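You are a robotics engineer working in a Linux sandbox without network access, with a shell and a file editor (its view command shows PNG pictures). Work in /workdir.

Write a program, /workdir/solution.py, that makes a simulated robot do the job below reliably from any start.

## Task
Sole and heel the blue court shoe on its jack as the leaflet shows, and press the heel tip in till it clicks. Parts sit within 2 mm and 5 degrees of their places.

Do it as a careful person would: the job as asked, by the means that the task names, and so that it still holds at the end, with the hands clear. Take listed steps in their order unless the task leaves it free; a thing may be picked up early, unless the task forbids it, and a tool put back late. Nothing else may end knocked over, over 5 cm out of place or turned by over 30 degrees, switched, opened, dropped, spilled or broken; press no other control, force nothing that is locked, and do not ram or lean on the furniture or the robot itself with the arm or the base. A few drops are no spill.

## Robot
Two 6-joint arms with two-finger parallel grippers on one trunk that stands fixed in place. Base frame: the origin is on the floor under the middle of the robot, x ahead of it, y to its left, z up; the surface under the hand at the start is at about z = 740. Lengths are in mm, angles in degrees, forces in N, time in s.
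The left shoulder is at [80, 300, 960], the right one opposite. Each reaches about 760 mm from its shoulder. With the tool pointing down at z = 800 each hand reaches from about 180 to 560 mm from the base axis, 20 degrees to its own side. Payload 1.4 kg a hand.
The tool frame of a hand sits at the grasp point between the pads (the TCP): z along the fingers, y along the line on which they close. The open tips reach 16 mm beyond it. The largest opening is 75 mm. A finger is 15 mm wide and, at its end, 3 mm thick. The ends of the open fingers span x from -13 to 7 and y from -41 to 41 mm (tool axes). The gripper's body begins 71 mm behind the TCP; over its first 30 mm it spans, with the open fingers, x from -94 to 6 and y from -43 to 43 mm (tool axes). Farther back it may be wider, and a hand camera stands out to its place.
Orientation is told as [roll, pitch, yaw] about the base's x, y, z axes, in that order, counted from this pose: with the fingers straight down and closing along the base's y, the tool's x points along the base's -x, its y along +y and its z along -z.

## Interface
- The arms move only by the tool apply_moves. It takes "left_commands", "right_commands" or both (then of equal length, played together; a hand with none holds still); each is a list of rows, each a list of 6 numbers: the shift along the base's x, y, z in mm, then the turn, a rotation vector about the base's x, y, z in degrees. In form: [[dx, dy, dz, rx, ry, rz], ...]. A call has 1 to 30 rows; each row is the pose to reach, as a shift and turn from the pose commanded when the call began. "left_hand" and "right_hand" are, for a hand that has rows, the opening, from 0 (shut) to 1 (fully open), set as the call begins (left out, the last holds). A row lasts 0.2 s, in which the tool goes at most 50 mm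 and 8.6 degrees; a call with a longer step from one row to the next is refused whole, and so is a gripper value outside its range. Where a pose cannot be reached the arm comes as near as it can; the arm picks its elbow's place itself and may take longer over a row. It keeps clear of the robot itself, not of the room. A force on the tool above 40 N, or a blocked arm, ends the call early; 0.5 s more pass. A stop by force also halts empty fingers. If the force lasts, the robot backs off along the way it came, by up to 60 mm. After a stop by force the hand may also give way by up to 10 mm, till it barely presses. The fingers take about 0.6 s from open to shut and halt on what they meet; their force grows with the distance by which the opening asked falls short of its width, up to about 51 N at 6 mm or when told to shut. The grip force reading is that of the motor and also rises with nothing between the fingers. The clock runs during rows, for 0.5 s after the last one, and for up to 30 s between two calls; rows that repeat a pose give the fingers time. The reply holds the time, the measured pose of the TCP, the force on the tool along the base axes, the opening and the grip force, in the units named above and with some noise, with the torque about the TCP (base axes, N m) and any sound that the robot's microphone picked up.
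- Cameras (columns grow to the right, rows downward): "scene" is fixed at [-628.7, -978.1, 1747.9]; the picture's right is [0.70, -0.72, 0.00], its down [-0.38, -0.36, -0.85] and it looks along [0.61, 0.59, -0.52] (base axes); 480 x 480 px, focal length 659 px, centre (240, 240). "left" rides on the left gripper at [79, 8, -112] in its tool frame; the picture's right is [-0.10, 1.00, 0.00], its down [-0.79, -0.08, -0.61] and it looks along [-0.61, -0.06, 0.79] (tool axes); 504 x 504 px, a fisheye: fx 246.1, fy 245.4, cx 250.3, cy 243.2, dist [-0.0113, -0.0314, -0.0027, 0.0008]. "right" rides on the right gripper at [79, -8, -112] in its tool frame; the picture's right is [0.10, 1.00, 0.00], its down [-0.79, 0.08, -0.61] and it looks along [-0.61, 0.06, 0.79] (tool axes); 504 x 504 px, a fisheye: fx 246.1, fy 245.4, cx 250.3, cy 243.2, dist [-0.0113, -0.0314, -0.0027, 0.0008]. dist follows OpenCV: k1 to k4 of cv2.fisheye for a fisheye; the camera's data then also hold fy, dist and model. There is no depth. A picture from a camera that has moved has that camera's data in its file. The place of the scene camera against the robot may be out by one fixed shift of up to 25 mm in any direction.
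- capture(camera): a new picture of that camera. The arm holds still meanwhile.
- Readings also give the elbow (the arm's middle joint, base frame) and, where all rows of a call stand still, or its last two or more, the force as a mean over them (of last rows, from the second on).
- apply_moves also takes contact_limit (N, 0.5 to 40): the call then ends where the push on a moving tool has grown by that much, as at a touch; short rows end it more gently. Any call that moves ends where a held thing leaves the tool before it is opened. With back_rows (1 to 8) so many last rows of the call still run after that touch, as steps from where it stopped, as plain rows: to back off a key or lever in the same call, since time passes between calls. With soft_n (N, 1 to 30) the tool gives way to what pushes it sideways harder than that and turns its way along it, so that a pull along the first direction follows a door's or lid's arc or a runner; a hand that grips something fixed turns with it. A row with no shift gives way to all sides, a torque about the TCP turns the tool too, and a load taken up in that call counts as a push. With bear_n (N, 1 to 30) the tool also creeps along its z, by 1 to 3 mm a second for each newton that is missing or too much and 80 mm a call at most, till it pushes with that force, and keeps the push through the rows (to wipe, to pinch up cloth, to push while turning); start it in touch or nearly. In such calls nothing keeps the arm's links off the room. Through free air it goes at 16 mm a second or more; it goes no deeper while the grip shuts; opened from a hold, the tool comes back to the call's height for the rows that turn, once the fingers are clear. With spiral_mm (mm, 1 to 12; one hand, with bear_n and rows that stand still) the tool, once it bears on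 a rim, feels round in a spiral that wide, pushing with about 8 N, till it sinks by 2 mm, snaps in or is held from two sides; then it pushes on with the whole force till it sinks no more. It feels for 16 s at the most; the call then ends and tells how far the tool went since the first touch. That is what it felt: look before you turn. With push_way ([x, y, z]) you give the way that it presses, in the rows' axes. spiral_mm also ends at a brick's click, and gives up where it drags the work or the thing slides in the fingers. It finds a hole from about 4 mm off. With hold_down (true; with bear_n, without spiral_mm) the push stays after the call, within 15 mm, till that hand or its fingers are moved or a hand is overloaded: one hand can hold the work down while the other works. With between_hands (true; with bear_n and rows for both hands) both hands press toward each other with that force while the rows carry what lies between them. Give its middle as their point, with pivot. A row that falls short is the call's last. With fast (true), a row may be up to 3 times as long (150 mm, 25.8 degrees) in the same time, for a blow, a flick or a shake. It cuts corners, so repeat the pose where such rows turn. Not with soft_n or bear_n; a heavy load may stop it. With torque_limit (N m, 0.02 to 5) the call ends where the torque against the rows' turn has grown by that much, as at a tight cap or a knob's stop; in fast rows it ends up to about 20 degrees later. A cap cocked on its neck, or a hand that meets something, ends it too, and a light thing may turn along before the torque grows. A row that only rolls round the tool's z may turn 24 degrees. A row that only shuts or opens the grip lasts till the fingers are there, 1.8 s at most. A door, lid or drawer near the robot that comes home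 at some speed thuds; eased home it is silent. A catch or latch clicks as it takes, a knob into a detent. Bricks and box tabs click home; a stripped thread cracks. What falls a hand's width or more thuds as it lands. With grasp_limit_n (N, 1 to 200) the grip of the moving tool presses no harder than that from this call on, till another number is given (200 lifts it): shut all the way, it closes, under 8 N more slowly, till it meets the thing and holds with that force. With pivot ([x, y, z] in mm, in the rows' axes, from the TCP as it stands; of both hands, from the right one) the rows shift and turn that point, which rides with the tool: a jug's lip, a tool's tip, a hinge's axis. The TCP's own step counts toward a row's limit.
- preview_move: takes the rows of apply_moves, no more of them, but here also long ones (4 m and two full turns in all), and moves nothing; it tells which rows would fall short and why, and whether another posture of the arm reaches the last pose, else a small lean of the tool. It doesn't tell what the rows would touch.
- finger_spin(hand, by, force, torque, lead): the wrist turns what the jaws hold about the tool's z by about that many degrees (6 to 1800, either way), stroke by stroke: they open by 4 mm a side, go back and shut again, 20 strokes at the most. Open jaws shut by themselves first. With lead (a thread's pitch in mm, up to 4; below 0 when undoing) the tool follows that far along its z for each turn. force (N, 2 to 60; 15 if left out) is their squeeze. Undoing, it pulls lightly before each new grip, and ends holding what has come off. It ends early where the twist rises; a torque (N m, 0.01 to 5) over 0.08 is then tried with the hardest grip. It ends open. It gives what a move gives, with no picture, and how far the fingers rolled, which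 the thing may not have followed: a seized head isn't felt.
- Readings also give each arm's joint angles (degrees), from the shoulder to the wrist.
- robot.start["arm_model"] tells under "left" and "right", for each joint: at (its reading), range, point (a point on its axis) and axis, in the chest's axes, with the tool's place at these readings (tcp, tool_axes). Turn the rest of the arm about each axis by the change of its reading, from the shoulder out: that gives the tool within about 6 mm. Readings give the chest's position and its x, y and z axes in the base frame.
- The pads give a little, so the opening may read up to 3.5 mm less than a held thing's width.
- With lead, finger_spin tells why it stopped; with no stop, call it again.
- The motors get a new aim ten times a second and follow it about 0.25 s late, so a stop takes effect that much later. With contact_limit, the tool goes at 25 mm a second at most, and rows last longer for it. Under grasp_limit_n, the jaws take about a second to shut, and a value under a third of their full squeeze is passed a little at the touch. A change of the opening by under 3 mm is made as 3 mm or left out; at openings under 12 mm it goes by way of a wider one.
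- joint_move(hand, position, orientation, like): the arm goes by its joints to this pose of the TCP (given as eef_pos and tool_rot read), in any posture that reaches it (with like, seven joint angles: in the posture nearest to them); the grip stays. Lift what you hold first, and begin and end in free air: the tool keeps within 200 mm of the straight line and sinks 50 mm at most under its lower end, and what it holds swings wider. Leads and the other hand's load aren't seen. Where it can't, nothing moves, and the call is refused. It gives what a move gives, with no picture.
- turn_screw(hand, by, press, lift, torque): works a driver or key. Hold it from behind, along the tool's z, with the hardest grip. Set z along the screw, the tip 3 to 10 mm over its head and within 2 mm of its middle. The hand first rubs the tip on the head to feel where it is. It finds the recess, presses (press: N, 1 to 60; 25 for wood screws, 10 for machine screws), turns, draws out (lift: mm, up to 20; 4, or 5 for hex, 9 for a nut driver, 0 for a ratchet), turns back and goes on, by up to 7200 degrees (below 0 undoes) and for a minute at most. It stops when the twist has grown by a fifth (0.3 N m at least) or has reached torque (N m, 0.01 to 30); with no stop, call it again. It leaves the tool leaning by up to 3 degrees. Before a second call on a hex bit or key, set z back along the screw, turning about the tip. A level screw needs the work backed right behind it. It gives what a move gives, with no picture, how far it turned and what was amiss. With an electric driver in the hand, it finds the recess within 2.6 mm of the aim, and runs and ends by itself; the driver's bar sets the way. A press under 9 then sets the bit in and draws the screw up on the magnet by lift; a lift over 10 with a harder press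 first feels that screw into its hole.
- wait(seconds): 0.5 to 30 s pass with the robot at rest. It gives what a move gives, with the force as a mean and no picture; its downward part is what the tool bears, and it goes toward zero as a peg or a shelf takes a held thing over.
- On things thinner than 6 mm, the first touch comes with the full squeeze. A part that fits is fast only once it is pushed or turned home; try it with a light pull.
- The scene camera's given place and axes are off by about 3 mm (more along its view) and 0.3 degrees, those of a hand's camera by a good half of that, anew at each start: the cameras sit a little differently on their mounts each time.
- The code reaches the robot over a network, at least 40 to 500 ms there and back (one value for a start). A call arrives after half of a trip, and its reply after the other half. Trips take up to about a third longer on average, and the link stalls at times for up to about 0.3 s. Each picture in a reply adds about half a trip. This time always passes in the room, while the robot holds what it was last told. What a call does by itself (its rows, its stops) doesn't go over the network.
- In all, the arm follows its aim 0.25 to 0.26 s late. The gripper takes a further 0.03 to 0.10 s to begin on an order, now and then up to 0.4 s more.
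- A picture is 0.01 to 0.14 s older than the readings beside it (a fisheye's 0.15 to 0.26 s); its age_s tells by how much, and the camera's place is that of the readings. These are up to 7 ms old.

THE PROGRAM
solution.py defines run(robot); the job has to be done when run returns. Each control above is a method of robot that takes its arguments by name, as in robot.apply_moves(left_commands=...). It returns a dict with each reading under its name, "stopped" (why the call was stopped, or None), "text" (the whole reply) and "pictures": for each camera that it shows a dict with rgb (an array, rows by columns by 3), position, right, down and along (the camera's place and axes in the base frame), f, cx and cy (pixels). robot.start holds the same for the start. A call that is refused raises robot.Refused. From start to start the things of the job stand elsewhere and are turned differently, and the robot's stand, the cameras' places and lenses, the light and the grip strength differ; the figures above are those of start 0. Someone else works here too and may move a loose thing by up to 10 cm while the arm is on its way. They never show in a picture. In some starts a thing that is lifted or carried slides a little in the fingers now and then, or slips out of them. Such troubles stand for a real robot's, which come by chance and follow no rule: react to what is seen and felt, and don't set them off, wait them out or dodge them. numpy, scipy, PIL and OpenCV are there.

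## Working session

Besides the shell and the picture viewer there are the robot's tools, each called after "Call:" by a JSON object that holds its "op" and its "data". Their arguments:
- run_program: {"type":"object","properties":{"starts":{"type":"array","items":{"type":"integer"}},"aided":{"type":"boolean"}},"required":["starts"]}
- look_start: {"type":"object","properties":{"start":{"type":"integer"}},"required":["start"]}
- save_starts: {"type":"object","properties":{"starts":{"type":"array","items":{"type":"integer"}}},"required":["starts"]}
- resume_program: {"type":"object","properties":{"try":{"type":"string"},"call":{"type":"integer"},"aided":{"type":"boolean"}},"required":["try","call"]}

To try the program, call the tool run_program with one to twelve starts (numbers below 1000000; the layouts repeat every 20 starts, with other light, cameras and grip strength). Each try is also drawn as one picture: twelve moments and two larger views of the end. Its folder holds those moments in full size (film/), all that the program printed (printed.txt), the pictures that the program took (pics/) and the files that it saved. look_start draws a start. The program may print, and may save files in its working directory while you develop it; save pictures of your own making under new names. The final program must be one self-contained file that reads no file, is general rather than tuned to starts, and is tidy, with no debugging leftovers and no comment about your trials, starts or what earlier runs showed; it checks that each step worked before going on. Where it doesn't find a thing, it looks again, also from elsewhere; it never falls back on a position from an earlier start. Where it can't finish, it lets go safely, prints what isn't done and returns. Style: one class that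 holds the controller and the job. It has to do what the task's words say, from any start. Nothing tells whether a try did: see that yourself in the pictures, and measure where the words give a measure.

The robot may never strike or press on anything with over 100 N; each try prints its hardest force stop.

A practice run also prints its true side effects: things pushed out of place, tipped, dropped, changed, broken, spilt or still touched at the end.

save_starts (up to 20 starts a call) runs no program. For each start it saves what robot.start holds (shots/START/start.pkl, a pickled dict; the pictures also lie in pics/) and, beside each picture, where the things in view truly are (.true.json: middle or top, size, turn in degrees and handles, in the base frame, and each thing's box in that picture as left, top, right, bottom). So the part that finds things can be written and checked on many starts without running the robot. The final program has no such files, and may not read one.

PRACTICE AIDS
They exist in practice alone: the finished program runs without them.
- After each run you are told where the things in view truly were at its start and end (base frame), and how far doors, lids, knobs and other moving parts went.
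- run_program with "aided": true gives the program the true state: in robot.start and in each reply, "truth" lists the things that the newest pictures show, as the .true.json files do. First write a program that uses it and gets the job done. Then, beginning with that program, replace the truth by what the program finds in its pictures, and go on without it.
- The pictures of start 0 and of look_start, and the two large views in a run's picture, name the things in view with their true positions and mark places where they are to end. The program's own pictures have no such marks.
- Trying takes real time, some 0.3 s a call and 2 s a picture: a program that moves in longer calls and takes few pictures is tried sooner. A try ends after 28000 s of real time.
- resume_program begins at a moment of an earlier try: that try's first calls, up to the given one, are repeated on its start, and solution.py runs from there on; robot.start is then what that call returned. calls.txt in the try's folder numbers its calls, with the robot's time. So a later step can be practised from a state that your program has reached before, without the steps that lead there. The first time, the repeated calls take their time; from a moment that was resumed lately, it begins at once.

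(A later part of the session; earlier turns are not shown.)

Call:
{"op": "run_program", "data": {"starts": [118,138,104,106,105,108,109,110,115,119,114,102], "aided": false}}

```text
start 118: the program ran to its end; ended at 792 s after 439 calls; force stops 0; side effects: none; picture: runs/023_start118/film.png
truly, at the start (base frame, mm): steel shank middle [554.0, 200.0, 779.0], turned -178.0 degrees; leather sole middle [517.0, 120.0, 782.0], turned -178.0 degrees; cork filler middle [448.0, -134.0, 759.0], turned -178.0 degrees; rubber tread middle [578.0, -130.0, 760.0], turned -178.0 degrees; block heel middle [606.0, -294.0, 756.0], turned 66.0 degrees; heel plate middle [518.0, -220.0, 759.0], turned -178.0 degrees; heel tip middle [446.0, -331.0, 748.0], turned -91.0 degrees; white strap end middle [476.0, -352.0, 746.0], turned -91.0 degrees; black strap end middle [424.0, -414.0, 746.0], turned -90.0 degrees; tagged party shoe middle [490.0, 400.0, 760.0], turned -2.0 degrees; pink shoe box right inner wall middle [298.0, 426.0, 741.0], turned to 0.0 degrees (shut 90.0, open 0.0); white strap middle [564.0, -354.0, 744.0]; parts board middle [517.0, -172.0, 752.0], turned -88.0 degrees; black strap middle [535.0, -414.0, 743.0]; sole rest middle [516.0, 145.0, 770.0], turned -178.0 degrees; pink shoe box right wall top middle [298.0, 460.0, 741.0], turned to 0.0 degrees (shut 90.0, open 0.0)
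truly, at the end (base frame, mm): leather sole middle [526.0, -29.0, 869.0], turned -180.0 degrees; rubber tread middle [452.0, -27.0, 892.0], turned -180.0 degrees; block heel middle [616.0, -30.0, 867.0], turned -180.0 degrees; heel plate middle [617.0, -30.0, 884.0], turned -180.0 degrees; heel tip middle [616.0, -30.0, 884.0], turned 179.0 degrees; black strap end middle [424.0, -414.0, 746.0], turned -90.0 degrees; tagged party shoe middle [490.0, 400.0, 760.0], turned -2.0 degrees; white strap end middle [476.0, -352.0, 746.0], turned -91.0 degrees; black strap middle [535.0, -414.0, 743.0]; pink shoe box right lid wing middle [499.0, 514.0, 741.0], turned to 0.0 degrees (shut 90.0, open 0.0); cork sandal sole middle [535.0, -519.0, 760.0], turned 0.0 degrees; white strap middle [564.0, -354.0, 744.0]; parts board middle [516.0, -172.0, 752.0], turned -88.0 degrees; pink shoe box lid middle [497.0, 635.0, 741.0], turned to -0.0 degrees (shut 90.0, open 0.0); black strap end middle [646.0, -414.0, 746.0], turned -90.0 degrees; sole rest middle [516.0, 145.0, 770.0], turned -178.0 degrees
truly, parts that move: pink shoe box right inner wall turns from 90 (shut) to 0 (open) degrees: 0 at the start, 0 to 0 on the way, 0 at the end; pink shoe box right wall top turns from 90 (shut) to 0 (open) degrees: 0 at the start, 0 to 0 on the way, 0 at the end; pink shoe box tuck flap turns from 90 (shut) to 0 (open) degrees: -0 at the start, -0 to -0 on the way, -0 at the end; pink shoe box right outer wall turns from 90 (shut) to 0 (open) degrees: 0 at the start, 0 to 0 on the way, 0 at the end; pink shoe box right back ear turns from 90 (shut) to 0 (open) degrees: 0 at the start, 0 to 0 on the way, 0 at the end; pink shoe box right front ear turns from 90 (shut) to 0 (open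) degrees: -0 at the start, -0 to -0 on the way, -0 at the end; pink shoe box right lid wing turns from 90 (shut) to 0 (open) degrees: 0 at the start, 0 to 0 on the way, 0 at the end; pink shoe box lid turns from 90 (shut) to 0 (open) degrees: -0 at the start, -0 to -0 on the way, -0 at the end
Trying again: the shank is not seen where it was.
The shoe is soled and heeled, and the tip has clicked home.

start 138: the program ran to its end; ended at 983 s after 613 calls; force stops 0; side effects: none; picture: runs/023_start138/film.png
truly, at the start (base frame, mm): steel shank middle [554.0, 200.0, 779.0], turned -178.0 degrees; leather sole middle [517.0, 120.0, 782.0], turned -178.0 degrees; cork filler middle [448.0, -134.0, 759.0], turned -178.0 degrees; rubber tread middle [578.0, -130.0, 760.0], turned -178.0 degrees; block heel middle [606.0, -294.0, 756.0], turned 66.0 degrees; heel plate middle [518.0, -220.0, 759.0], turned -178.0 degrees; heel tip middle [446.0, -331.0, 748.0], turned -91.0 degrees; white strap end middle [476.0, -352.0, 746.0], turned -91.0 degrees; black strap end middle [424.0, -414.0, 746.0], turned -90.0 degrees; tagged party shoe middle [490.0, 400.0, 760.0], turned -2.0 degrees; pink shoe box right inner wall middle [298.0, 426.0, 741.0], turned to 0.0 degrees (shut 90.0, open 0.0); white strap middle [564.0, -354.0, 744.0]; parts board middle [517.0, -172.0, 752.0], turned -88.0 degrees; black strap middle [535.0, -414.0, 743.0]; pink shoe box right wall top middle [298.0, 460.0, 741.0], turned to 0.0 degrees (shut 90.0, open 0.0); sole rest middle [516.0, 145.0, 770.0], turned -178.0 degrees
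truly, at the end (base frame, mm): leather sole middle [526.0, -29.0, 869.0], turned 180.0 degrees; rubber tread middle [452.0, -28.0, 892.0], turned 180.0 degrees; block heel middle [616.0, -30.0, 867.0], turned 180.0 degrees; heel plate middle [616.0, -30.0, 884.0], turned 180.0 degrees; heel tip middle [616.0, -30.0, 884.0], turned 180.0 degrees; pink shoe box right inner wall middle [298.0, 426.0, 741.0], turned to 0.0 degrees (shut 90.0, open 0.0); pink shoe box right wall top middle [298.0, 460.0, 741.0], turned to 0.0 degrees (shut 90.0, open 0.0); black strap end middle [424.0, -414.0, 746.0], turned -90.0 degrees; tagged party shoe middle [490.0, 400.0, 760.0], turned -2.0 degrees; white strap end middle [476.0, -352.0, 746.0], turned -90.0 degrees; black strap middle [535.0, -414.0, 743.0]; pink shoe box right lid wing middle [499.0, 514.0, 741.0], turned to 0.0 degrees (shut 90.0, open 0.0); cork sandal sole middle [535.0, -519.0, 760.0], turned 0.0 degrees; white strap middle [564.0, -354.0, 744.0]; sole rest middle [516.0, 145.0, 770.0], turned -178.0 degrees; pink shoe box lid middle [497.0, 635.0, 741.0], turned to -0.0 degrees (shut 90.0, open 0.0)
truly, parts that move: pink shoe box right inner wall turns from 90 (shut) to 0 (open) degrees: 0 at the start, 0 to 0 on the way, 0 at the end; pink shoe box right wall top turns from 90 (shut) to 0 (open) degrees: 0 at the start, 0 to 0 on the way, 0 at the end; pink shoe box right lid wing turns from 90 (shut) to 0 (open) degrees: 0 at the start, 0 to 0 on the way, 0 at the end; pink shoe box right back ear turns from 90 (shut) to 0 (open) degrees: 0 at the start, 0 to 0 on the way, 0 at the end; pink shoe box right outer wall turns from 90 (shut) to 0 (open) degrees: 0 at the start, 0 to 0 on the way, 0 at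 the end; pink shoe box right front ear turns from 90 (shut) to 0 (open) degrees: -0 at the start, -0 to -0 on the way, -0 at the end; pink shoe box back wall turns from 90 (shut) to 0 (open) degrees: -0 at the start, -0 to -0 on the way, -0 at the end; pink shoe box lid turns from 90 (shut) to 0 (open) degrees: -0 at the start, -0 to -0 on the way, -0 at the end
Trying again: the sole does not go on.
Trying again: the heel has left the fingers.
Trying again: the heel has left the fingers.
Trying again: the heel has left the fingers.
The shoe is soled and heeled, and the tip has clicked home.

start 104: the program ran to its end; ended at 891 s after 488 calls; force stops 0; side effects: none; picture: runs/023_start104/film.png
truly, at the start (base frame, mm): steel shank middle [542.0, 294.0, 779.0], turned -179.0 degrees; leather sole middle [504.0, 215.0, 782.0], turned -179.0 degrees; cork filler middle [454.0, -49.0, 759.0], turned -179.0 degrees; rubber tread middle [584.0, -47.0, 760.0], turned -179.0 degrees; block heel middle [399.0, -215.0, 756.0], turned -2.0 degrees; heel plate middle [523.0, -136.0, 759.0], turned -179.0 degrees; heel tip middle [557.0, -231.0, 748.0], turned -108.0 degrees; black strap end middle [424.0, -314.0, 746.0], turned -90.0 degrees; white strap end middle [447.0, -254.0, 746.0], turned -90.0 degrees; sole rest middle [504.0, 240.0, 770.0], turned -179.0 degrees; black strap middle [535.0, -314.0, 743.0]; white strap middle [535.0, -255.0, 744.0]; cork sandal sole middle [535.0, -419.0, 760.0], turned 0.0 degrees; tagged party shoe middle [490.0, 500.0, 760.0], turned -2.0 degrees; white strap end middle [623.0, -254.0, 746.0], turned -89.0 degrees; unsoled court shoe middle [525.0, 71.0, 830.0], turned -180.0 degrees
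truly, at the end (base frame, mm): leather sole middle [526.0, 71.0, 869.0], turned -180.0 degrees; rubber tread middle [452.0, 73.0, 892.0], turned -180.0 degrees; block heel middle [616.0, 70.0, 867.0], turned -180.0 degrees; heel plate middle [617.0, 70.0, 884.0], turned -180.0 degrees; heel tip middle [616.0, 70.0, 884.0], turned 180.0 degrees; black strap end middle [424.0, -314.0, 746.0], turned -90.0 degrees; pink shoe box right inner wall middle [298.0, 526.0, 741.0], turned to 0.0 degrees (shut 90.0, open 0.0); tagged party shoe middle [490.0, 500.0, 760.0], turned -2.0 degrees; white strap end middle [447.0, -254.0, 746.0], turned -90.0 degrees; cork sandal sole middle [535.0, -419.0, 760.0], turned 0.0 degrees; black strap middle [535.0, -314.0, 743.0]; sole rest middle [504.0, 240.0, 770.0], turned -179.0 degrees; white strap middle [535.0, -255.0, 744.0]; pink shoe box right lid wing middle [499.0, 614.0, 741.0], turned to 0.0 degrees (shut 90.0, open 0.0); black strap end middle [646.0, -314.0, 746.0], turned -90.0 degrees; white strap end middle [623.0, -254.0, 746.0], turned -89.0 degrees
truly, parts that move: pink shoe box right inner wall turns from 90 (shut) to 0 (open) degrees: 0 at the start, 0 to 0 on the way, 0 at the end; pink shoe box right wall top turns from 90 (shut) to 0 (open) degrees: 0 at the start, 0 to 0 on the way, 0 at the end; pink shoe box right outer wall turns from 90 (shut) to 0 (open) degrees: 0 at the start, 0 to 0 on the way, 0 at the end; pink shoe box right front ear turns from 90 (shut) to 0 (open) degrees: -0 at the start, -0 to -0 on the way, -0 at the end; pink shoe box right back ear turns from 90 (shut) to 0 (open) degrees: 0 at the start, 0 to 0 on the way, 0 at the end; pink shoe box right lid wing turns from 90 (shut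) to 0 (open) degrees: 0 at the start, 0 to 0 on the way, 0 at the end
Trying again: the heel has left the fingers.
Trying again: the tip is not seen where it was.
The shoe is soled and heeled, and the tip has clicked home.

start 106: the program ran to its end; ended at 1068 s after 615 calls; force stops 0; side effects: none; picture: runs/023_start106/film.png
truly, at the start (base frame, mm): steel shank middle [553.0, 273.0, 779.0], turned -176.0 degrees; leather sole middle [520.0, 192.0, 782.0], turned -176.0 degrees; cork filler middle [452.0, -28.0, 759.0], turned 176.0 degrees; rubber tread middle [582.0, -36.0, 760.0], turned 176.0 degrees; block heel middle [463.0, -206.0, 756.0], turned 54.0 degrees; heel plate middle [513.0, -120.0, 759.0], turned 176.0 degrees; heel tip middle [560.0, -213.0, 748.0], turned 70.0 degrees; black strap end middle [424.0, -314.0, 746.0], turned -90.0 degrees; white strap end middle [447.0, -254.0, 746.0], turned -90.0 degrees; black strap middle [535.0, -314.0, 743.0]; sole rest middle [518.0, 217.0, 770.0], turned -176.0 degrees; white strap middle [535.0, -255.0, 744.0]; cork sandal sole middle [535.0, -419.0, 760.0], turned 0.0 degrees; tagged party shoe middle [490.0, 500.0, 760.0], turned -2.0 degrees; white strap end middle [623.0, -254.0, 746.0], turned -90.0 degrees; unsoled court shoe middle [525.0, 71.0, 830.0], turned -180.0 degrees
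truly, at the end (base frame, mm): leather sole middle [525.0, 71.0, 869.0], turned 180.0 degrees; rubber tread middle [452.0, 73.0, 892.0], turned 180.0 degrees; block heel middle [616.0, 70.0, 867.0], turned 180.0 degrees; heel plate middle [617.0, 70.0, 884.0], turned -179.0 degrees; heel tip middle [616.0, 70.0, 884.0], turned 179.0 degrees; black strap end middle [424.0, -314.0, 746.0], turned -90.0 degrees; tagged party shoe middle [490.0, 500.0, 760.0], turned -2.0 degrees; white strap end middle [447.0, -254.0, 746.0], turned -90.0 degrees; cork sandal sole middle [535.0, -419.0, 760.0], turned 0.0 degrees; black strap middle [535.0, -314.0, 743.0]; white strap middle [535.0, -255.0, 744.0]; sole rest middle [519.0, 217.0, 770.0], turned -176.0 degrees; pink shoe box right lid wing middle [499.0, 614.0, 741.0], turned to 0.0 degrees (shut 90.0, open 0.0); black strap end middle [646.0, -314.0, 746.0], turned -90.0 degrees; white strap end middle [623.0, -254.0, 746.0], turned -90.0 degrees; unsoled court shoe middle [525.0, 71.0, 830.0], turned -180.0 degrees
truly, parts that move: pink shoe box right inner wall turns from 90 (shut) to 0 (open) degrees: 0 at the start, 0 to 0 on the way, 0 at the end; pink shoe box right wall top turns from 90 (shut) to 0 (open) degrees: 0 at the start, 0 to 0 on the way, 0 at the end; pink shoe box right outer wall turns from 90 (shut) to 0 (open) degrees: 0 at the start, 0 to 0 on the way, 0 at the end; pink shoe box right back ear turns from 90 (shut) to 0 (open) degrees: 0 at the start, 0 to 0 on the way, 0 at the end; pink shoe box right lid wing turns from 90 (shut) to 0 (open) degrees: 0 at the start, 0 to 0 on the way, 0 at the end; pink shoe box right front ear turns from 90 (shut) to 0 (open) degrees: -0 at the start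, -0 to -0 on the way, -0 at the end
Trying again: the left arm was stopped on its way.
Trying again: the left arm was stopped on its way.
Trying again: the left arm was stopped on its way.
Trying again: the left arm was stopped on its way.
The shoe is soled and heeled, and the tip has clicked home.

start 105: the program ran to its end; ended at 705 s after 378 calls; force stops 0; side effects: none; picture: runs/023_start105/film.png
truly, at the start (base frame, mm): steel shank middle [411.0, 176.0, 779.0], turned 175.0 degrees; leather sole middle [365.0, 101.0, 782.0], turned 175.0 degrees; cork filler middle [297.0, -139.0, 759.0], turned 179.0 degrees; rubber tread middle [427.0, -142.0, 760.0], turned 179.0 degrees; block heel middle [437.0, -231.0, 764.0], turned 179.0 degrees; heel plate middle [362.0, -229.0, 759.0], turned 179.0 degrees; heel tip middle [255.0, -231.0, 756.0], turned 87.0 degrees; white strap middle [385.0, -355.0, 744.0]; white strap end middle [473.0, -354.0, 746.0], turned -90.0 degrees; tagged party shoe middle [340.0, 400.0, 760.0], turned -2.0 degrees; white strap end middle [297.0, -354.0, 746.0], turned -90.0 degrees; black strap middle [385.0, -414.0, 743.0]; parts board middle [364.0, -181.0, 752.0], turned -91.0 degrees; black strap end middle [496.0, -414.0, 746.0], turned -90.0 degrees; black strap end middle [274.0, -414.0, 746.0], turned -90.0 degrees; sole rest middle [367.0, 127.0, 770.0], turned 175.0 degrees
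truly, at the end (base frame, mm): leather sole middle [376.0, -29.0, 869.0], turned 180.0 degrees; rubber tread middle [302.0, -28.0, 892.0], turned -180.0 degrees; block heel middle [466.0, -30.0, 867.0], turned 180.0 degrees; heel plate middle [467.0, -30.0, 884.0], turned -180.0 degrees; heel tip middle [466.0, -30.0, 884.0], turned 179.0 degrees; tagged party shoe middle [340.0, 400.0, 760.0], turned -2.0 degrees; black strap end middle [274.0, -414.0, 746.0], turned -90.0 degrees; white strap end middle [297.0, -354.0, 746.0], turned -90.0 degrees; black strap middle [385.0, -414.0, 743.0]; white strap middle [385.0, -355.0, 744.0]; cork sandal sole middle [385.0, -519.0, 760.0], turned 0.0 degrees; pink shoe box right lid wing middle [349.0, 514.0, 741.0], turned to 0.0 degrees (shut 90.0, open 0.0); white strap end middle [473.0, -354.0, 746.0], turned -90.0 degrees; black strap end middle [496.0, -414.0, 746.0], turned -90.0 degrees; parts board middle [364.0, -181.0, 752.0], turned -91.0 degrees; pink shoe box lid middle [347.0, 635.0, 741.0], turned to -0.0 degrees (shut 90.0, open 0.0)
truly, parts that move: pink shoe box right lid wing turns from 90 (shut) to 0 (open) degrees: 0 at the start, 0 to 0 on the way, 0 at the end; pink shoe box lid turns from 90 (shut) to 0 (open) degrees: -0 at the start, -0 to -0 on the way, -0 at the end; pink shoe box back wall turns from 90 (shut) to 0 (open) degrees: -0 at the start, -0 to -0 on the way, -0 at the end; pink shoe box tuck flap turns from 90 (shut) to 0 (open) degrees: -0 at the start, -0 to -0 on the way, -0 at the end; pink shoe box right back ear turns from 90 (shut) to 0 (open) degrees: 0 at the start, 0 to 0 on the way, 0 at the end; pink shoe box right inner wall turns from 90 (shut) to 0 (open) degrees: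 0 at the start, 0 to 0 on the way, 0 at the end; pink shoe box right wall top turns from 90 (shut) to 0 (open) degrees: 0 at the start, 0 to 0 on the way, 0 at the end; pink shoe box right outer wall turns from 90 (shut) to 0 (open) degrees: 0 at the start, 0 to 0 on the way, 0 at the end
The shoe is soled and heeled, and the tip has clicked home.

start 108: the program ran to its end; ended at 847 s after 413 calls; force stops 0; side effects: none; picture: runs/023_start108/film.png
truly, at the start (base frame, mm): steel shank middle [448.0, 190.0, 779.0], turned -179.0 degrees; leather sole middle [410.0, 111.0, 782.0], turned -179.0 degrees; cork filler middle [357.0, -148.0, 759.0], turned 180.0 degrees; rubber tread middle [487.0, -148.0, 760.0], turned 180.0 degrees; block heel middle [448.0, -319.0, 756.0], turned 97.0 degrees; heel plate middle [424.0, -236.0, 759.0], turned 180.0 degrees; heel tip middle [362.0, -310.0, 750.0], turned 6.0 degrees; white strap middle [435.0, -355.0, 744.0]; white strap end middle [347.0, -354.0, 746.0], turned -90.0 degrees; tagged party shoe middle [390.0, 400.0, 760.0], turned -2.0 degrees; parts board middle [425.0, -188.0, 752.0], turned -90.0 degrees; black strap middle [435.0, -414.0, 743.0]; white strap end middle [523.0, -354.0, 746.0], turned -90.0 degrees; black strap end middle [324.0, -414.0, 746.0], turned -90.0 degrees; sole rest middle [410.0, 136.0, 770.0], turned -179.0 degrees; black strap end middle [546.0, -414.0, 746.0], turned -90.0 degrees
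truly, at the end (base frame, mm): leather sole middle [426.0, -29.0, 869.0], turned 179.0 degrees; rubber tread middle [352.0, -28.0, 893.0], turned 179.0 degrees; block heel middle [516.0, -31.0, 867.0], turned 179.0 degrees; heel plate middle [517.0, -31.0, 884.0], turned 180.0 degrees; heel tip middle [516.0, -31.0, 884.0], turned 180.0 degrees; black strap end middle [324.0, -414.0, 746.0], turned -90.0 degrees; tagged party shoe middle [390.0, 400.0, 760.0], turned -2.0 degrees; white strap end middle [347.0, -354.0, 746.0], turned -90.0 degrees; pink shoe box right back ear middle [297.0, 499.0, 741.0], turned to 0.0 degrees (shut 90.0, open 0.0); black strap middle [435.0, -414.0, 743.0]; pink shoe box right inner wall middle [198.0, 426.0, 741.0], turned to 0.0 degrees (shut 90.0, open 0.0); white strap middle [435.0, -355.0, 744.0]; pink shoe box right wall top middle [198.0, 460.0, 741.0], turned to 0.0 degrees (shut 90.0, open 0.0); pink shoe box right lid wing middle [399.0, 514.0, 741.0], turned to 0.0 degrees (shut 90.0, open 0.0); cork sandal sole middle [435.0, -519.0, 760.0], turned 0.0 degrees; pink shoe box right outer wall middle [198.0, 495.0, 741.0], turned to 0.0 degrees (shut 90.0, open 0.0)
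truly, parts that move: pink shoe box right back ear turns from 90 (shut) to 0 (open) degrees: 0 at the start, 0 to 0 on the way, 0 at the end; pink shoe box right inner wall turns from 90 (shut) to 0 (open) degrees: 0 at the start, 0 to 0 on the way, 0 at the end; pink shoe box right wall top turns from 90 (shut) to 0 (open) degrees: 0 at the start, 0 to 0 on the way, 0 at the end; pink shoe box right lid wing turns from 90 (shut) to 0 (open) degrees: 0 at the start, 0 to 0 on the way, 0 at the end; pink shoe box right outer wall turns from 90 (shut) to 0 (open) degrees: 0 at the start, 0 to 0 on the way, 0 at the end
The shoe is soled and heeled, and the tip has clicked home.

start 109: the program ran to its end; ended at 555 s after 364 calls; force stops 0; side effects: none; picture: runs/023_start109/film.png
truly, at the start (base frame, mm): steel shank middle [459.0, 324.0, 779.0], turned -178.0 degrees; leather sole middle [423.0, 244.0, 782.0], turned -178.0 degrees; cork filler middle [357.0, 2.0, 759.0], turned -180.0 degrees; rubber tread middle [487.0, 2.0, 760.0], turned -180.0 degrees; block heel middle [367.0, -151.0, 756.0], turned -99.0 degrees; heel plate middle [424.0, -86.0, 759.0], turned -180.0 degrees; heel tip middle [325.0, -61.0, 757.0], turned 8.0 degrees; sole rest middle [422.0, 269.0, 770.0], turned -178.0 degrees; cork sandal sole middle [435.0, -369.0, 760.0], turned 0.0 degrees; black strap middle [435.0, -264.0, 743.0]; black strap end middle [324.0, -264.0, 746.0], turned -90.0 degrees; white strap middle [435.0, -205.0, 744.0]; white strap end middle [347.0, -204.0, 746.0], turned -90.0 degrees; unsoled court shoe middle [425.0, 121.0, 830.0], turned -180.0 degrees; black strap end middle [546.0, -264.0, 746.0], turned -90.0 degrees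; white strap end middle [523.0, -204.0, 746.0], turned -90.0 degrees
truly, at the end (base frame, mm): leather sole middle [426.0, 120.0, 869.0], turned 180.0 degrees; rubber tread middle [352.0, 123.0, 893.0], turned -180.0 degrees; block heel middle [516.0, 120.0, 867.0], turned 180.0 degrees; heel plate middle [516.0, 119.0, 884.0], turned 180.0 degrees; heel tip middle [516.0, 119.0, 884.0], turned -180.0 degrees; cork sandal sole middle [435.0, -369.0, 760.0], turned 0.0 degrees; black strap end middle [324.0, -264.0, 746.0], turned -90.0 degrees; tagged party shoe middle [390.0, 550.0, 760.0], turned -2.0 degrees; sole rest middle [422.0, 268.0, 770.0], turned -178.0 degrees; black strap middle [435.0, -264.0, 743.0]; white strap end middle [347.0, -204.0, 746.0], turned -90.0 degrees; white strap middle [435.0, -205.0, 744.0]; pink shoe box right inner wall middle [198.0, 576.0, 741.0], turned to 0.0 degrees (shut 90.0, open 0.0); unsoled court shoe middle [425.0, 121.0, 830.0], turned 180.0 degrees; black strap end middle [546.0, -264.0, 746.0], turned -90.0 degrees; pink shoe box right wall top middle [198.0, 610.0, 741.0], turned to 0.0 degrees (shut 90.0, open 0.0)
truly, parts that move: pink shoe box right inner wall turns from 90 (shut) to 0 (open) degrees: 0 at the start, 0 to 0 on the way, 0 at the end; pink shoe box right wall top turns from 90 (shut) to 0 (open) degrees: 0 at the start, 0 to 0 on the way, 0 at the end; pink shoe box right back ear turns from 90 (shut) to 0 (open) degrees: 0 at the start, 0 to 0 on the way, 0 at the end; pink shoe box right lid wing turns from 90 (shut) to 0 (open) degrees: 0 at the start, 0 to 0 on the way, 0 at the end; pink shoe box right outer wall turns from 90 (shut) to 0 (open) degrees: 0 at the start, 0 to 0 on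 the way, 0 at the end
The shoe is soled and heeled, and the tip has clicked home.

start 110: the program ran to its end; ended at 530 s after 343 calls; force stops 0; side effects: none; picture: runs/023_start110/film.png
truly, at the start (base frame, mm): steel shank middle [397.0, 199.0, 779.0], turned -175.0 degrees; leather sole middle [366.0, 117.0, 782.0], turned -175.0 degrees; cork filler middle [307.0, -148.0, 759.0], turned 180.0 degrees; rubber tread middle [437.0, -148.0, 760.0], turned 180.0 degrees; block heel middle [310.0, -305.0, 756.0], turned -1.0 degrees; heel plate middle [374.0, -236.0, 759.0], turned 180.0 degrees; heel tip middle [323.0, -223.0, 757.0], turned -96.0 degrees; white strap middle [385.0, -355.0, 744.0]; white strap end middle [473.0, -354.0, 746.0], turned -90.0 degrees; tagged party shoe middle [340.0, 400.0, 760.0], turned -2.0 degrees; white strap end middle [297.0, -354.0, 746.0], turned -90.0 degrees; black strap middle [385.0, -414.0, 743.0]; parts board middle [375.0, -188.0, 752.0], turned -90.0 degrees; black strap end middle [496.0, -414.0, 746.0], turned -90.0 degrees; sole rest middle [363.0, 142.0, 770.0], turned -175.0 degrees; black strap end middle [274.0, -414.0, 746.0], turned -90.0 degrees
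truly, at the end (base frame, mm): leather sole middle [376.0, -30.0, 869.0], turned -180.0 degrees; rubber tread middle [302.0, -28.0, 892.0], turned -179.0 degrees; block heel middle [466.0, -30.0, 867.0], turned 180.0 degrees; heel plate middle [467.0, -30.0, 884.0], turned -180.0 degrees; heel tip middle [466.0, -30.0, 884.0], turned 180.0 degrees; tagged party shoe middle [340.0, 400.0, 760.0], turned -2.0 degrees; white strap end middle [297.0, -354.0, 746.0], turned -90.0 degrees; black strap middle [385.0, -414.0, 743.0]; black strap end middle [274.0, -414.0, 746.0], turned -90.0 degrees; white strap middle [385.0, -355.0, 744.0]; cork sandal sole middle [385.0, -519.0, 760.0], turned 0.0 degrees; pink shoe box right lid wing middle [349.0, 514.0, 741.0], turned to 0.0 degrees (shut 90.0, open 0.0); white strap end middle [473.0, -354.0, 746.0], turned -90.0 degrees; black strap end middle [496.0, -414.0, 746.0], turned -90.0 degrees; pink shoe box right inner wall middle [148.0, 426.0, 741.0], turned to 0.0 degrees (shut 90.0, open 0.0); parts board middle [375.0, -188.0, 752.0], turned -90.0 degrees
truly, parts that move: pink shoe box right lid wing turns from 90 (shut) to 0 (open) degrees: 0 at the start, 0 to 0 on the way, 0 at the end; pink shoe box lid turns from 90 (shut) to 0 (open) degrees: -0 at the start, -0 to -0 on the way, -0 at the end; pink shoe box tuck flap turns from 90 (shut) to 0 (open) degrees: -0 at the start, -0 to -0 on the way, -0 at the end; pink shoe box right inner wall turns from 90 (shut) to 0 (open) degrees: 0 at the start, 0 to 0 on the way, 0 at the end; pink shoe box right outer wall turns from 90 (shut) to 0 (open) degrees: 0 at the start, 0 to 0 on the way, 0 at the end; pink shoe box right back ear turns from 90 (shut) to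 0 (open) degrees: 0 at the start, 0 to 0 on the way, 0 at the end; pink shoe box right wall top turns from 90 (shut) to 0 (open) degrees: 0 at the start, 0 to 0 on the way, 0 at the end
The shoe is soled and heeled, and the tip has clicked home.

start 115: the program ran to its end; ended at 670 s after 419 calls; force stops 0; side effects: none; picture: runs/023_start115/film.png
truly, at the start (base frame, mm): steel shank middle [515.0, 323.0, 779.0], turned 180.0 degrees; leather sole middle [475.0, 245.0, 782.0], turned 180.0 degrees; cork filler middle [384.0, 14.0, 759.0], turned -179.0 degrees; rubber tread middle [514.0, 17.0, 760.0], turned -179.0 degrees; block heel middle [528.0, -71.0, 764.0], turned -179.0 degrees; heel plate middle [453.0, -72.0, 759.0], turned -179.0 degrees; heel tip middle [462.0, -154.0, 748.0], turned 99.0 degrees; black strap end middle [374.0, -264.0, 746.0], turned -90.0 degrees; sole rest middle [475.0, 270.0, 770.0], turned -180.0 degrees; cork sandal sole middle [485.0, -369.0, 760.0], turned 0.0 degrees; white strap end middle [397.0, -204.0, 746.0], turned -90.0 degrees; black strap middle [485.0, -264.0, 743.0]; white strap middle [485.0, -205.0, 744.0]; unsoled court shoe middle [475.0, 121.0, 830.0], turned -180.0 degrees; black strap end middle [596.0, -264.0, 746.0], turned -90.0 degrees; white strap end middle [573.0, -204.0, 746.0], turned -90.0 degrees
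truly, at the end (base frame, mm): leather sole middle [476.0, 121.0, 869.0], turned -180.0 degrees; rubber tread middle [402.0, 122.0, 892.0], turned -180.0 degrees; block heel middle [566.0, 121.0, 867.0], turned -180.0 degrees; heel plate middle [567.0, 120.0, 884.0], turned -180.0 degrees; heel tip middle [566.0, 121.0, 884.0], turned 180.0 degrees; black strap end middle [374.0, -264.0, 746.0], turned -90.0 degrees; cork sandal sole middle [485.0, -369.0, 760.0], turned 0.0 degrees; tagged party shoe middle [440.0, 550.0, 760.0], turned -2.0 degrees; white strap end middle [397.0, -204.0, 746.0], turned -90.0 degrees; black strap middle [485.0, -264.0, 743.0]; sole rest middle [475.0, 268.0, 770.0], turned 179.0 degrees; white strap middle [485.0, -205.0, 744.0]; unsoled court shoe middle [475.0, 121.0, 830.0], turned -180.0 degrees; black strap end middle [596.0, -264.0, 746.0], turned -90.0 degrees; white strap end middle [573.0, -204.0, 746.0], turned -90.0 degrees; pattern card middle [714.0, -370.0, 860.0], turned -90.0 degrees
truly, parts that move: pink shoe box right inner wall turns from 90 (shut) to 0 (open) degrees: 0 at the start, 0 to 0 on the way, 0 at the end; pink shoe box right back ear turns from 90 (shut) to 0 (open) degrees: 0 at the start, 0 to 0 on the way, 0 at the end; pink shoe box right outer wall turns from 90 (shut) to 0 (open) degrees: 0 at the start, 0 to 0 on the way, 0 at the end
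The shoe is soled and heeled, and the tip has clicked home.

start 119: the program ran to its end; ended at 762 s after 417 calls; force stops 0; side effects: none; picture: runs/023_start119/film.png
truly, at the start (base frame, mm): steel shank middle [405.0, 190.0, 779.0], turned 176.0 degrees; leather sole middle [359.0, 115.0, 782.0], turned 176.0 degrees; cork filler middle [299.0, -129.0, 759.0], turned 176.0 degrees; rubber tread middle [429.0, -137.0, 760.0], turned 176.0 degrees; block heel middle [435.0, -226.0, 764.0], turned 176.0 degrees; heel plate middle [361.0, -221.0, 759.0], turned 176.0 degrees; heel tip middle [332.0, -314.0, 748.0], turned -70.0 degrees; white strap middle [385.0, -355.0, 744.0]; white strap end middle [473.0, -354.0, 746.0], turned -90.0 degrees; tagged party shoe middle [340.0, 400.0, 760.0], turned -2.0 degrees; white strap end middle [297.0, -354.0, 746.0], turned -90.0 degrees; black strap middle [385.0, -414.0, 743.0]; parts board middle [365.0, -173.0, 752.0], turned -94.0 degrees; black strap end middle [496.0, -414.0, 746.0], turned -90.0 degrees; sole rest middle [361.0, 140.0, 770.0], turned 176.0 degrees; black strap end middle [274.0, -414.0, 746.0], turned -90.0 degrees
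truly, at the end (base frame, mm): leather sole middle [375.0, -30.0, 869.0], turned 180.0 degrees; rubber tread middle [302.0, -28.0, 892.0], turned 179.0 degrees; block heel middle [466.0, -30.0, 867.0], turned 179.0 degrees; heel plate middle [467.0, -31.0, 884.0], turned 179.0 degrees; heel tip middle [466.0, -30.0, 884.0], turned 180.0 degrees; tagged party shoe middle [340.0, 400.0, 760.0], turned -2.0 degrees; white strap end middle [297.0, -354.0, 746.0], turned -90.0 degrees; black strap middle [385.0, -414.0, 743.0]; black strap end middle [274.0, -414.0, 746.0], turned -90.0 degrees; white strap middle [385.0, -355.0, 744.0]; cork sandal sole middle [385.0, -519.0, 760.0], turned 0.0 degrees; pink shoe box right lid wing middle [349.0, 514.0, 741.0], turned to 0.0 degrees (shut 90.0, open 0.0); pink shoe box right back ear middle [247.0, 499.0, 741.0], turned to 0.0 degrees (shut 90.0, open 0.0); white strap end middle [473.0, -354.0, 746.0], turned -90.0 degrees; black strap end middle [496.0, -414.0, 746.0], turned -90.0 degrees; parts board middle [364.0, -173.0, 752.0], turned -94.0 degrees
truly, parts that move: pink shoe box right lid wing turns from 90 (shut) to 0 (open) degrees: 0 at the start, 0 to 0 on the way, 0 at the end; pink shoe box right back ear turns from 90 (shut) to 0 (open) degrees: 0 at the start, 0 to 0 on the way, 0 at the end; pink shoe box lid turns from 90 (shut) to 0 (open) degrees: -0 at the start, -0 to -0 on the way, -0 at the end; pink shoe box back wall turns from 90 (shut) to 0 (open) degrees: -0 at the start, -0 to -0 on the way, -0 at the end; pink shoe box right inner wall turns from 90 (shut) to 0 (open) degrees: 0 at the start, 0 to 0 on the way, 0 at the end; pink shoe box right outer wall turns from 90 (shut) to 0 (open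) degrees: 0 at the start, 0 to 0 on the way, 0 at the end; pink shoe box right wall top turns from 90 (shut) to 0 (open) degrees: 0 at the start, 0 to 0 on the way, 0 at the end
The shoe is soled and heeled, and the tip has clicked home.

start 114: the program ran to its end; ended at 688 s after 387 calls; force stops 0; side effects: none; picture: runs/023_start114/film.png
truly, at the start (base frame, mm): steel shank middle [443.0, 331.0, 779.0], turned -171.0 degrees; leather sole middle [416.0, 248.0, 782.0], turned -171.0 degrees; cork filler middle [355.0, 21.0, 759.0], turned 178.0 degrees; rubber tread middle [484.0, 16.0, 760.0], turned 178.0 degrees; block heel middle [435.0, -158.0, 756.0], turned 84.0 degrees; heel plate middle [419.0, -70.0, 759.0], turned 178.0 degrees; heel tip middle [360.0, -107.0, 750.0], turned 121.0 degrees; sole rest middle [412.0, 273.0, 770.0], turned -171.0 degrees; cork sandal sole middle [435.0, -369.0, 760.0], turned 0.0 degrees; black strap middle [435.0, -264.0, 743.0]; black strap end middle [324.0, -264.0, 746.0], turned -90.0 degrees; white strap middle [435.0, -205.0, 744.0]; white strap end middle [347.0, -204.0, 746.0], turned -90.0 degrees; unsoled court shoe middle [425.0, 121.0, 830.0], turned -180.0 degrees; black strap end middle [546.0, -264.0, 746.0], turned -90.0 degrees; white strap end middle [523.0, -204.0, 746.0], turned -90.0 degrees
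truly, at the end (base frame, mm): leather sole middle [425.0, 121.0, 869.0], turned -180.0 degrees; rubber tread middle [351.0, 122.0, 892.0], turned -180.0 degrees; block heel middle [516.0, 121.0, 867.0], turned -180.0 degrees; heel plate middle [517.0, 120.0, 884.0], turned -179.0 degrees; heel tip middle [516.0, 120.0, 884.0], turned 179.0 degrees; cork sandal sole middle [435.0, -369.0, 760.0], turned 0.0 degrees; black strap end middle [324.0, -264.0, 746.0], turned -90.0 degrees; sole rest middle [413.0, 271.0, 770.0], turned -172.0 degrees; tagged party shoe middle [390.0, 550.0, 760.0], turned -2.0 degrees; black strap middle [435.0, -264.0, 743.0]; white strap end middle [347.0, -204.0, 746.0], turned -90.0 degrees; white strap middle [435.0, -205.0, 744.0]; pink shoe box right inner wall middle [198.0, 576.0, 741.0], turned to 0.0 degrees (shut 90.0, open 0.0); unsoled court shoe middle [425.0, 121.0, 830.0], turned -180.0 degrees; black strap end middle [546.0, -264.0, 746.0], turned -90.0 degrees; pink shoe box right wall top middle [198.0, 610.0, 741.0], turned to 0.0 degrees (shut 90.0, open 0.0)
truly, parts that move: pink shoe box right inner wall turns from 90 (shut) to 0 (open) degrees: 0 at the start, 0 to 0 on the way, 0 at the end; pink shoe box right back ear turns from 90 (shut) to 0 (open) degrees: 0 at the start, 0 to 0 on the way, 0 at the end; pink shoe box right wall top turns from 90 (shut) to 0 (open) degrees: 0 at the start, 0 to 0 on the way, 0 at the end; pink shoe box right lid wing turns from 90 (shut) to 0 (open) degrees: 0 at the start, 0 to 0 on the way, 0 at the end
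Trying again: the plate has left the fingers.
The shoe is soled and heeled, and the tip has clicked home.

start 102: the program ran to its end; ended at 784 s after 475 calls; force stops 0; side effects: none; picture: runs/023_start102/film.png
truly, at the start (base frame, mm): steel shank middle [500.0, 305.0, 779.0], turned -177.0 degrees; leather sole middle [464.0, 224.0, 782.0], turned -177.0 degrees; cork filler middle [389.0, -41.0, 759.0], turned 179.0 degrees; rubber tread middle [519.0, -42.0, 760.0], turned 179.0 degrees; block heel middle [571.0, -199.0, 756.0], turned 7.0 degrees; heel plate middle [455.0, -129.0, 759.0], turned 179.0 degrees; heel tip middle [326.0, -113.0, 748.0], turned 78.0 degrees; black strap end middle [374.0, -314.0, 746.0], turned -90.0 degrees; white strap end middle [397.0, -254.0, 746.0], turned -90.0 degrees; sole rest middle [463.0, 250.0, 770.0], turned -177.0 degrees; black strap middle [485.0, -314.0, 743.0]; white strap middle [485.0, -255.0, 744.0]; cork sandal sole middle [485.0, -419.0, 760.0], turned 0.0 degrees; white strap end middle [573.0, -254.0, 746.0], turned -90.0 degrees; tagged party shoe middle [440.0, 500.0, 760.0], turned -2.0 degrees; black strap end middle [596.0, -314.0, 746.0], turned -90.0 degrees
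truly, at the end (base frame, mm): leather sole middle [475.0, 71.0, 869.0], turned -179.0 degrees; rubber tread middle [402.0, 72.0, 892.0], turned -179.0 degrees; block heel middle [566.0, 71.0, 867.0], turned -180.0 degrees; heel plate middle [567.0, 71.0, 884.0], turned -180.0 degrees; heel tip middle [566.0, 71.0, 884.0], turned 179.0 degrees; black strap end middle [374.0, -314.0, 746.0], turned -90.0 degrees; cork sandal sole middle [485.0, -419.0, 760.0], turned 0.0 degrees; white strap end middle [399.0, -254.0, 746.0], turned -93.0 degrees; black strap middle [485.0, -314.0, 743.0]; sole rest middle [463.0, 249.0, 770.0], turned -178.0 degrees; white strap middle [487.0, -257.0, 744.0]; black strap end middle [596.0, -314.0, 746.0], turned -90.0 degrees; white strap end middle [575.0, -254.0, 746.0], turned -86.0 degrees; unsoled court shoe middle [475.0, 71.0, 830.0], turned -180.0 degrees; pattern card middle [714.0, -420.0, 860.0], turned -90.0 degrees; parts board middle [455.0, -80.0, 752.0], turned -92.0 degrees
truly, parts that move: pink shoe box right back ear turns from 90 (shut) to 0 (open) degrees: 0 at the start, 0 to 0 on the way, 0 at the end; pink shoe box right lid wing turns from 90 (shut) to 0 (open) degrees: 0 at the start, 0 to 0 on the way, 0 at the end; pink shoe box right inner wall turns from 90 (shut) to 0 (open) degrees: 0 at the start, 0 to 0 on the way, 0 at the end; pink shoe box right wall top turns from 90 (shut) to 0 (open) degrees: 0 at the start, 0 to 0 on the way, 0 at the end; pink shoe box right outer wall turns from 90 (shut) to 0 (open) degrees: 0 at the start, 0 to 0 on the way, 0 at the end
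Trying again: the heel is not seen where it was.
Trying again: the heel had to be laid aside.
Trying again: the tip has left the fingers.
The shoe is soled and heeled, and the tip has clicked home.
```

View /workdir/runs/023_start138/film.png

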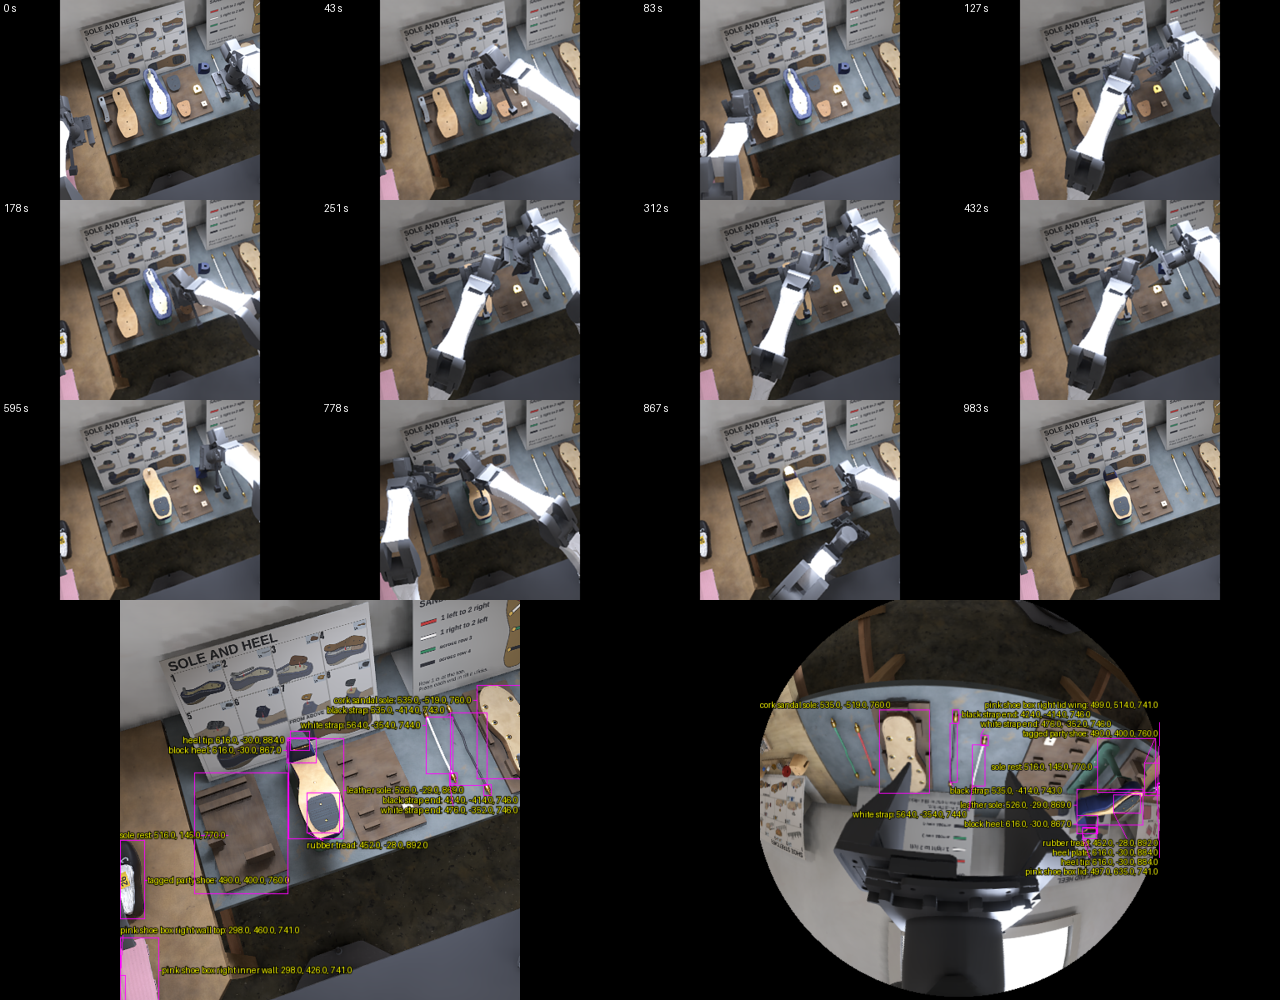

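```bash
cd /workdir; cp solution.py /tmp/solution_023.py; ls runs/023_start106; cat runs/023_start106/printed.txt; head -5 runs/023_start106/calls.txt | cut -c1-300; cat /tmp/q2.py; cat /tmp/q4.py
```

```text
calls.txt
film
film.png
pics
printed.txt
solution.py
Trying again: the left arm was stopped on its way.
Trying again: the left arm was stopped on its way.
Trying again: the left arm was stopped on its way.
Trying again: the left arm was stopped on its way.
The shoe is soled and heeled, and the tip has clicked home.
1 1.0 s joint_move
2 3.9 s apply_moves
3 4.0 s capture
4 10.4 s apply_moves
5 10.6 s capture
import sys; sys.path.insert(0,'/workdir')
from replay import *
f=open(f'/workdir/runs/{sys.argv[1]}/log.pk','rb'); L=[]
while True:
    try: L.append(pickle.load(f))
    except EOFError: break
for i in map(int,sys.argv[2:]):
    n,k,o,t=L[i]; print(i,n,{a:(np.array(b).round(1) if 'commands' in a else b) for a,b in k.items()}); print(o['text'])
import sys; sys.path.insert(0,'/tmp'); sys.path.insert(0,'/workdir')
from cv import *
name=sys.argv[1]; size=int(sys.argv[2]); ims=[]
for a in sys.argv[3:]:
    run,ns=a.split(':'); ns=[int(x) for x in ns.split(',')]; O=entries(run,ns)
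    for n in ns:
        v,e=view_at(run,n,O[n]); f=refine([v],name,MESH[name],e[3][name],doubt_about(name,e[3][name],.7,1)); print(run,n,'q %.2f pts %d share %.2f'%(f.quality,f.points,f.share))
        z=max(1,round(390/size)); ims.append(np.hstack([cv2.resize(tile(v,name,f.pose,size,z,d),(390,390)) for d in (0,1)]))
ims+=[0*ims[0]]*(len(ims)%2)
cv2.imwrite('/workdir/v/a.png',np.vstack([np.hstack(ims[i:i+2]) for i in range(0,len(ims),2)])[...,::-1])
```

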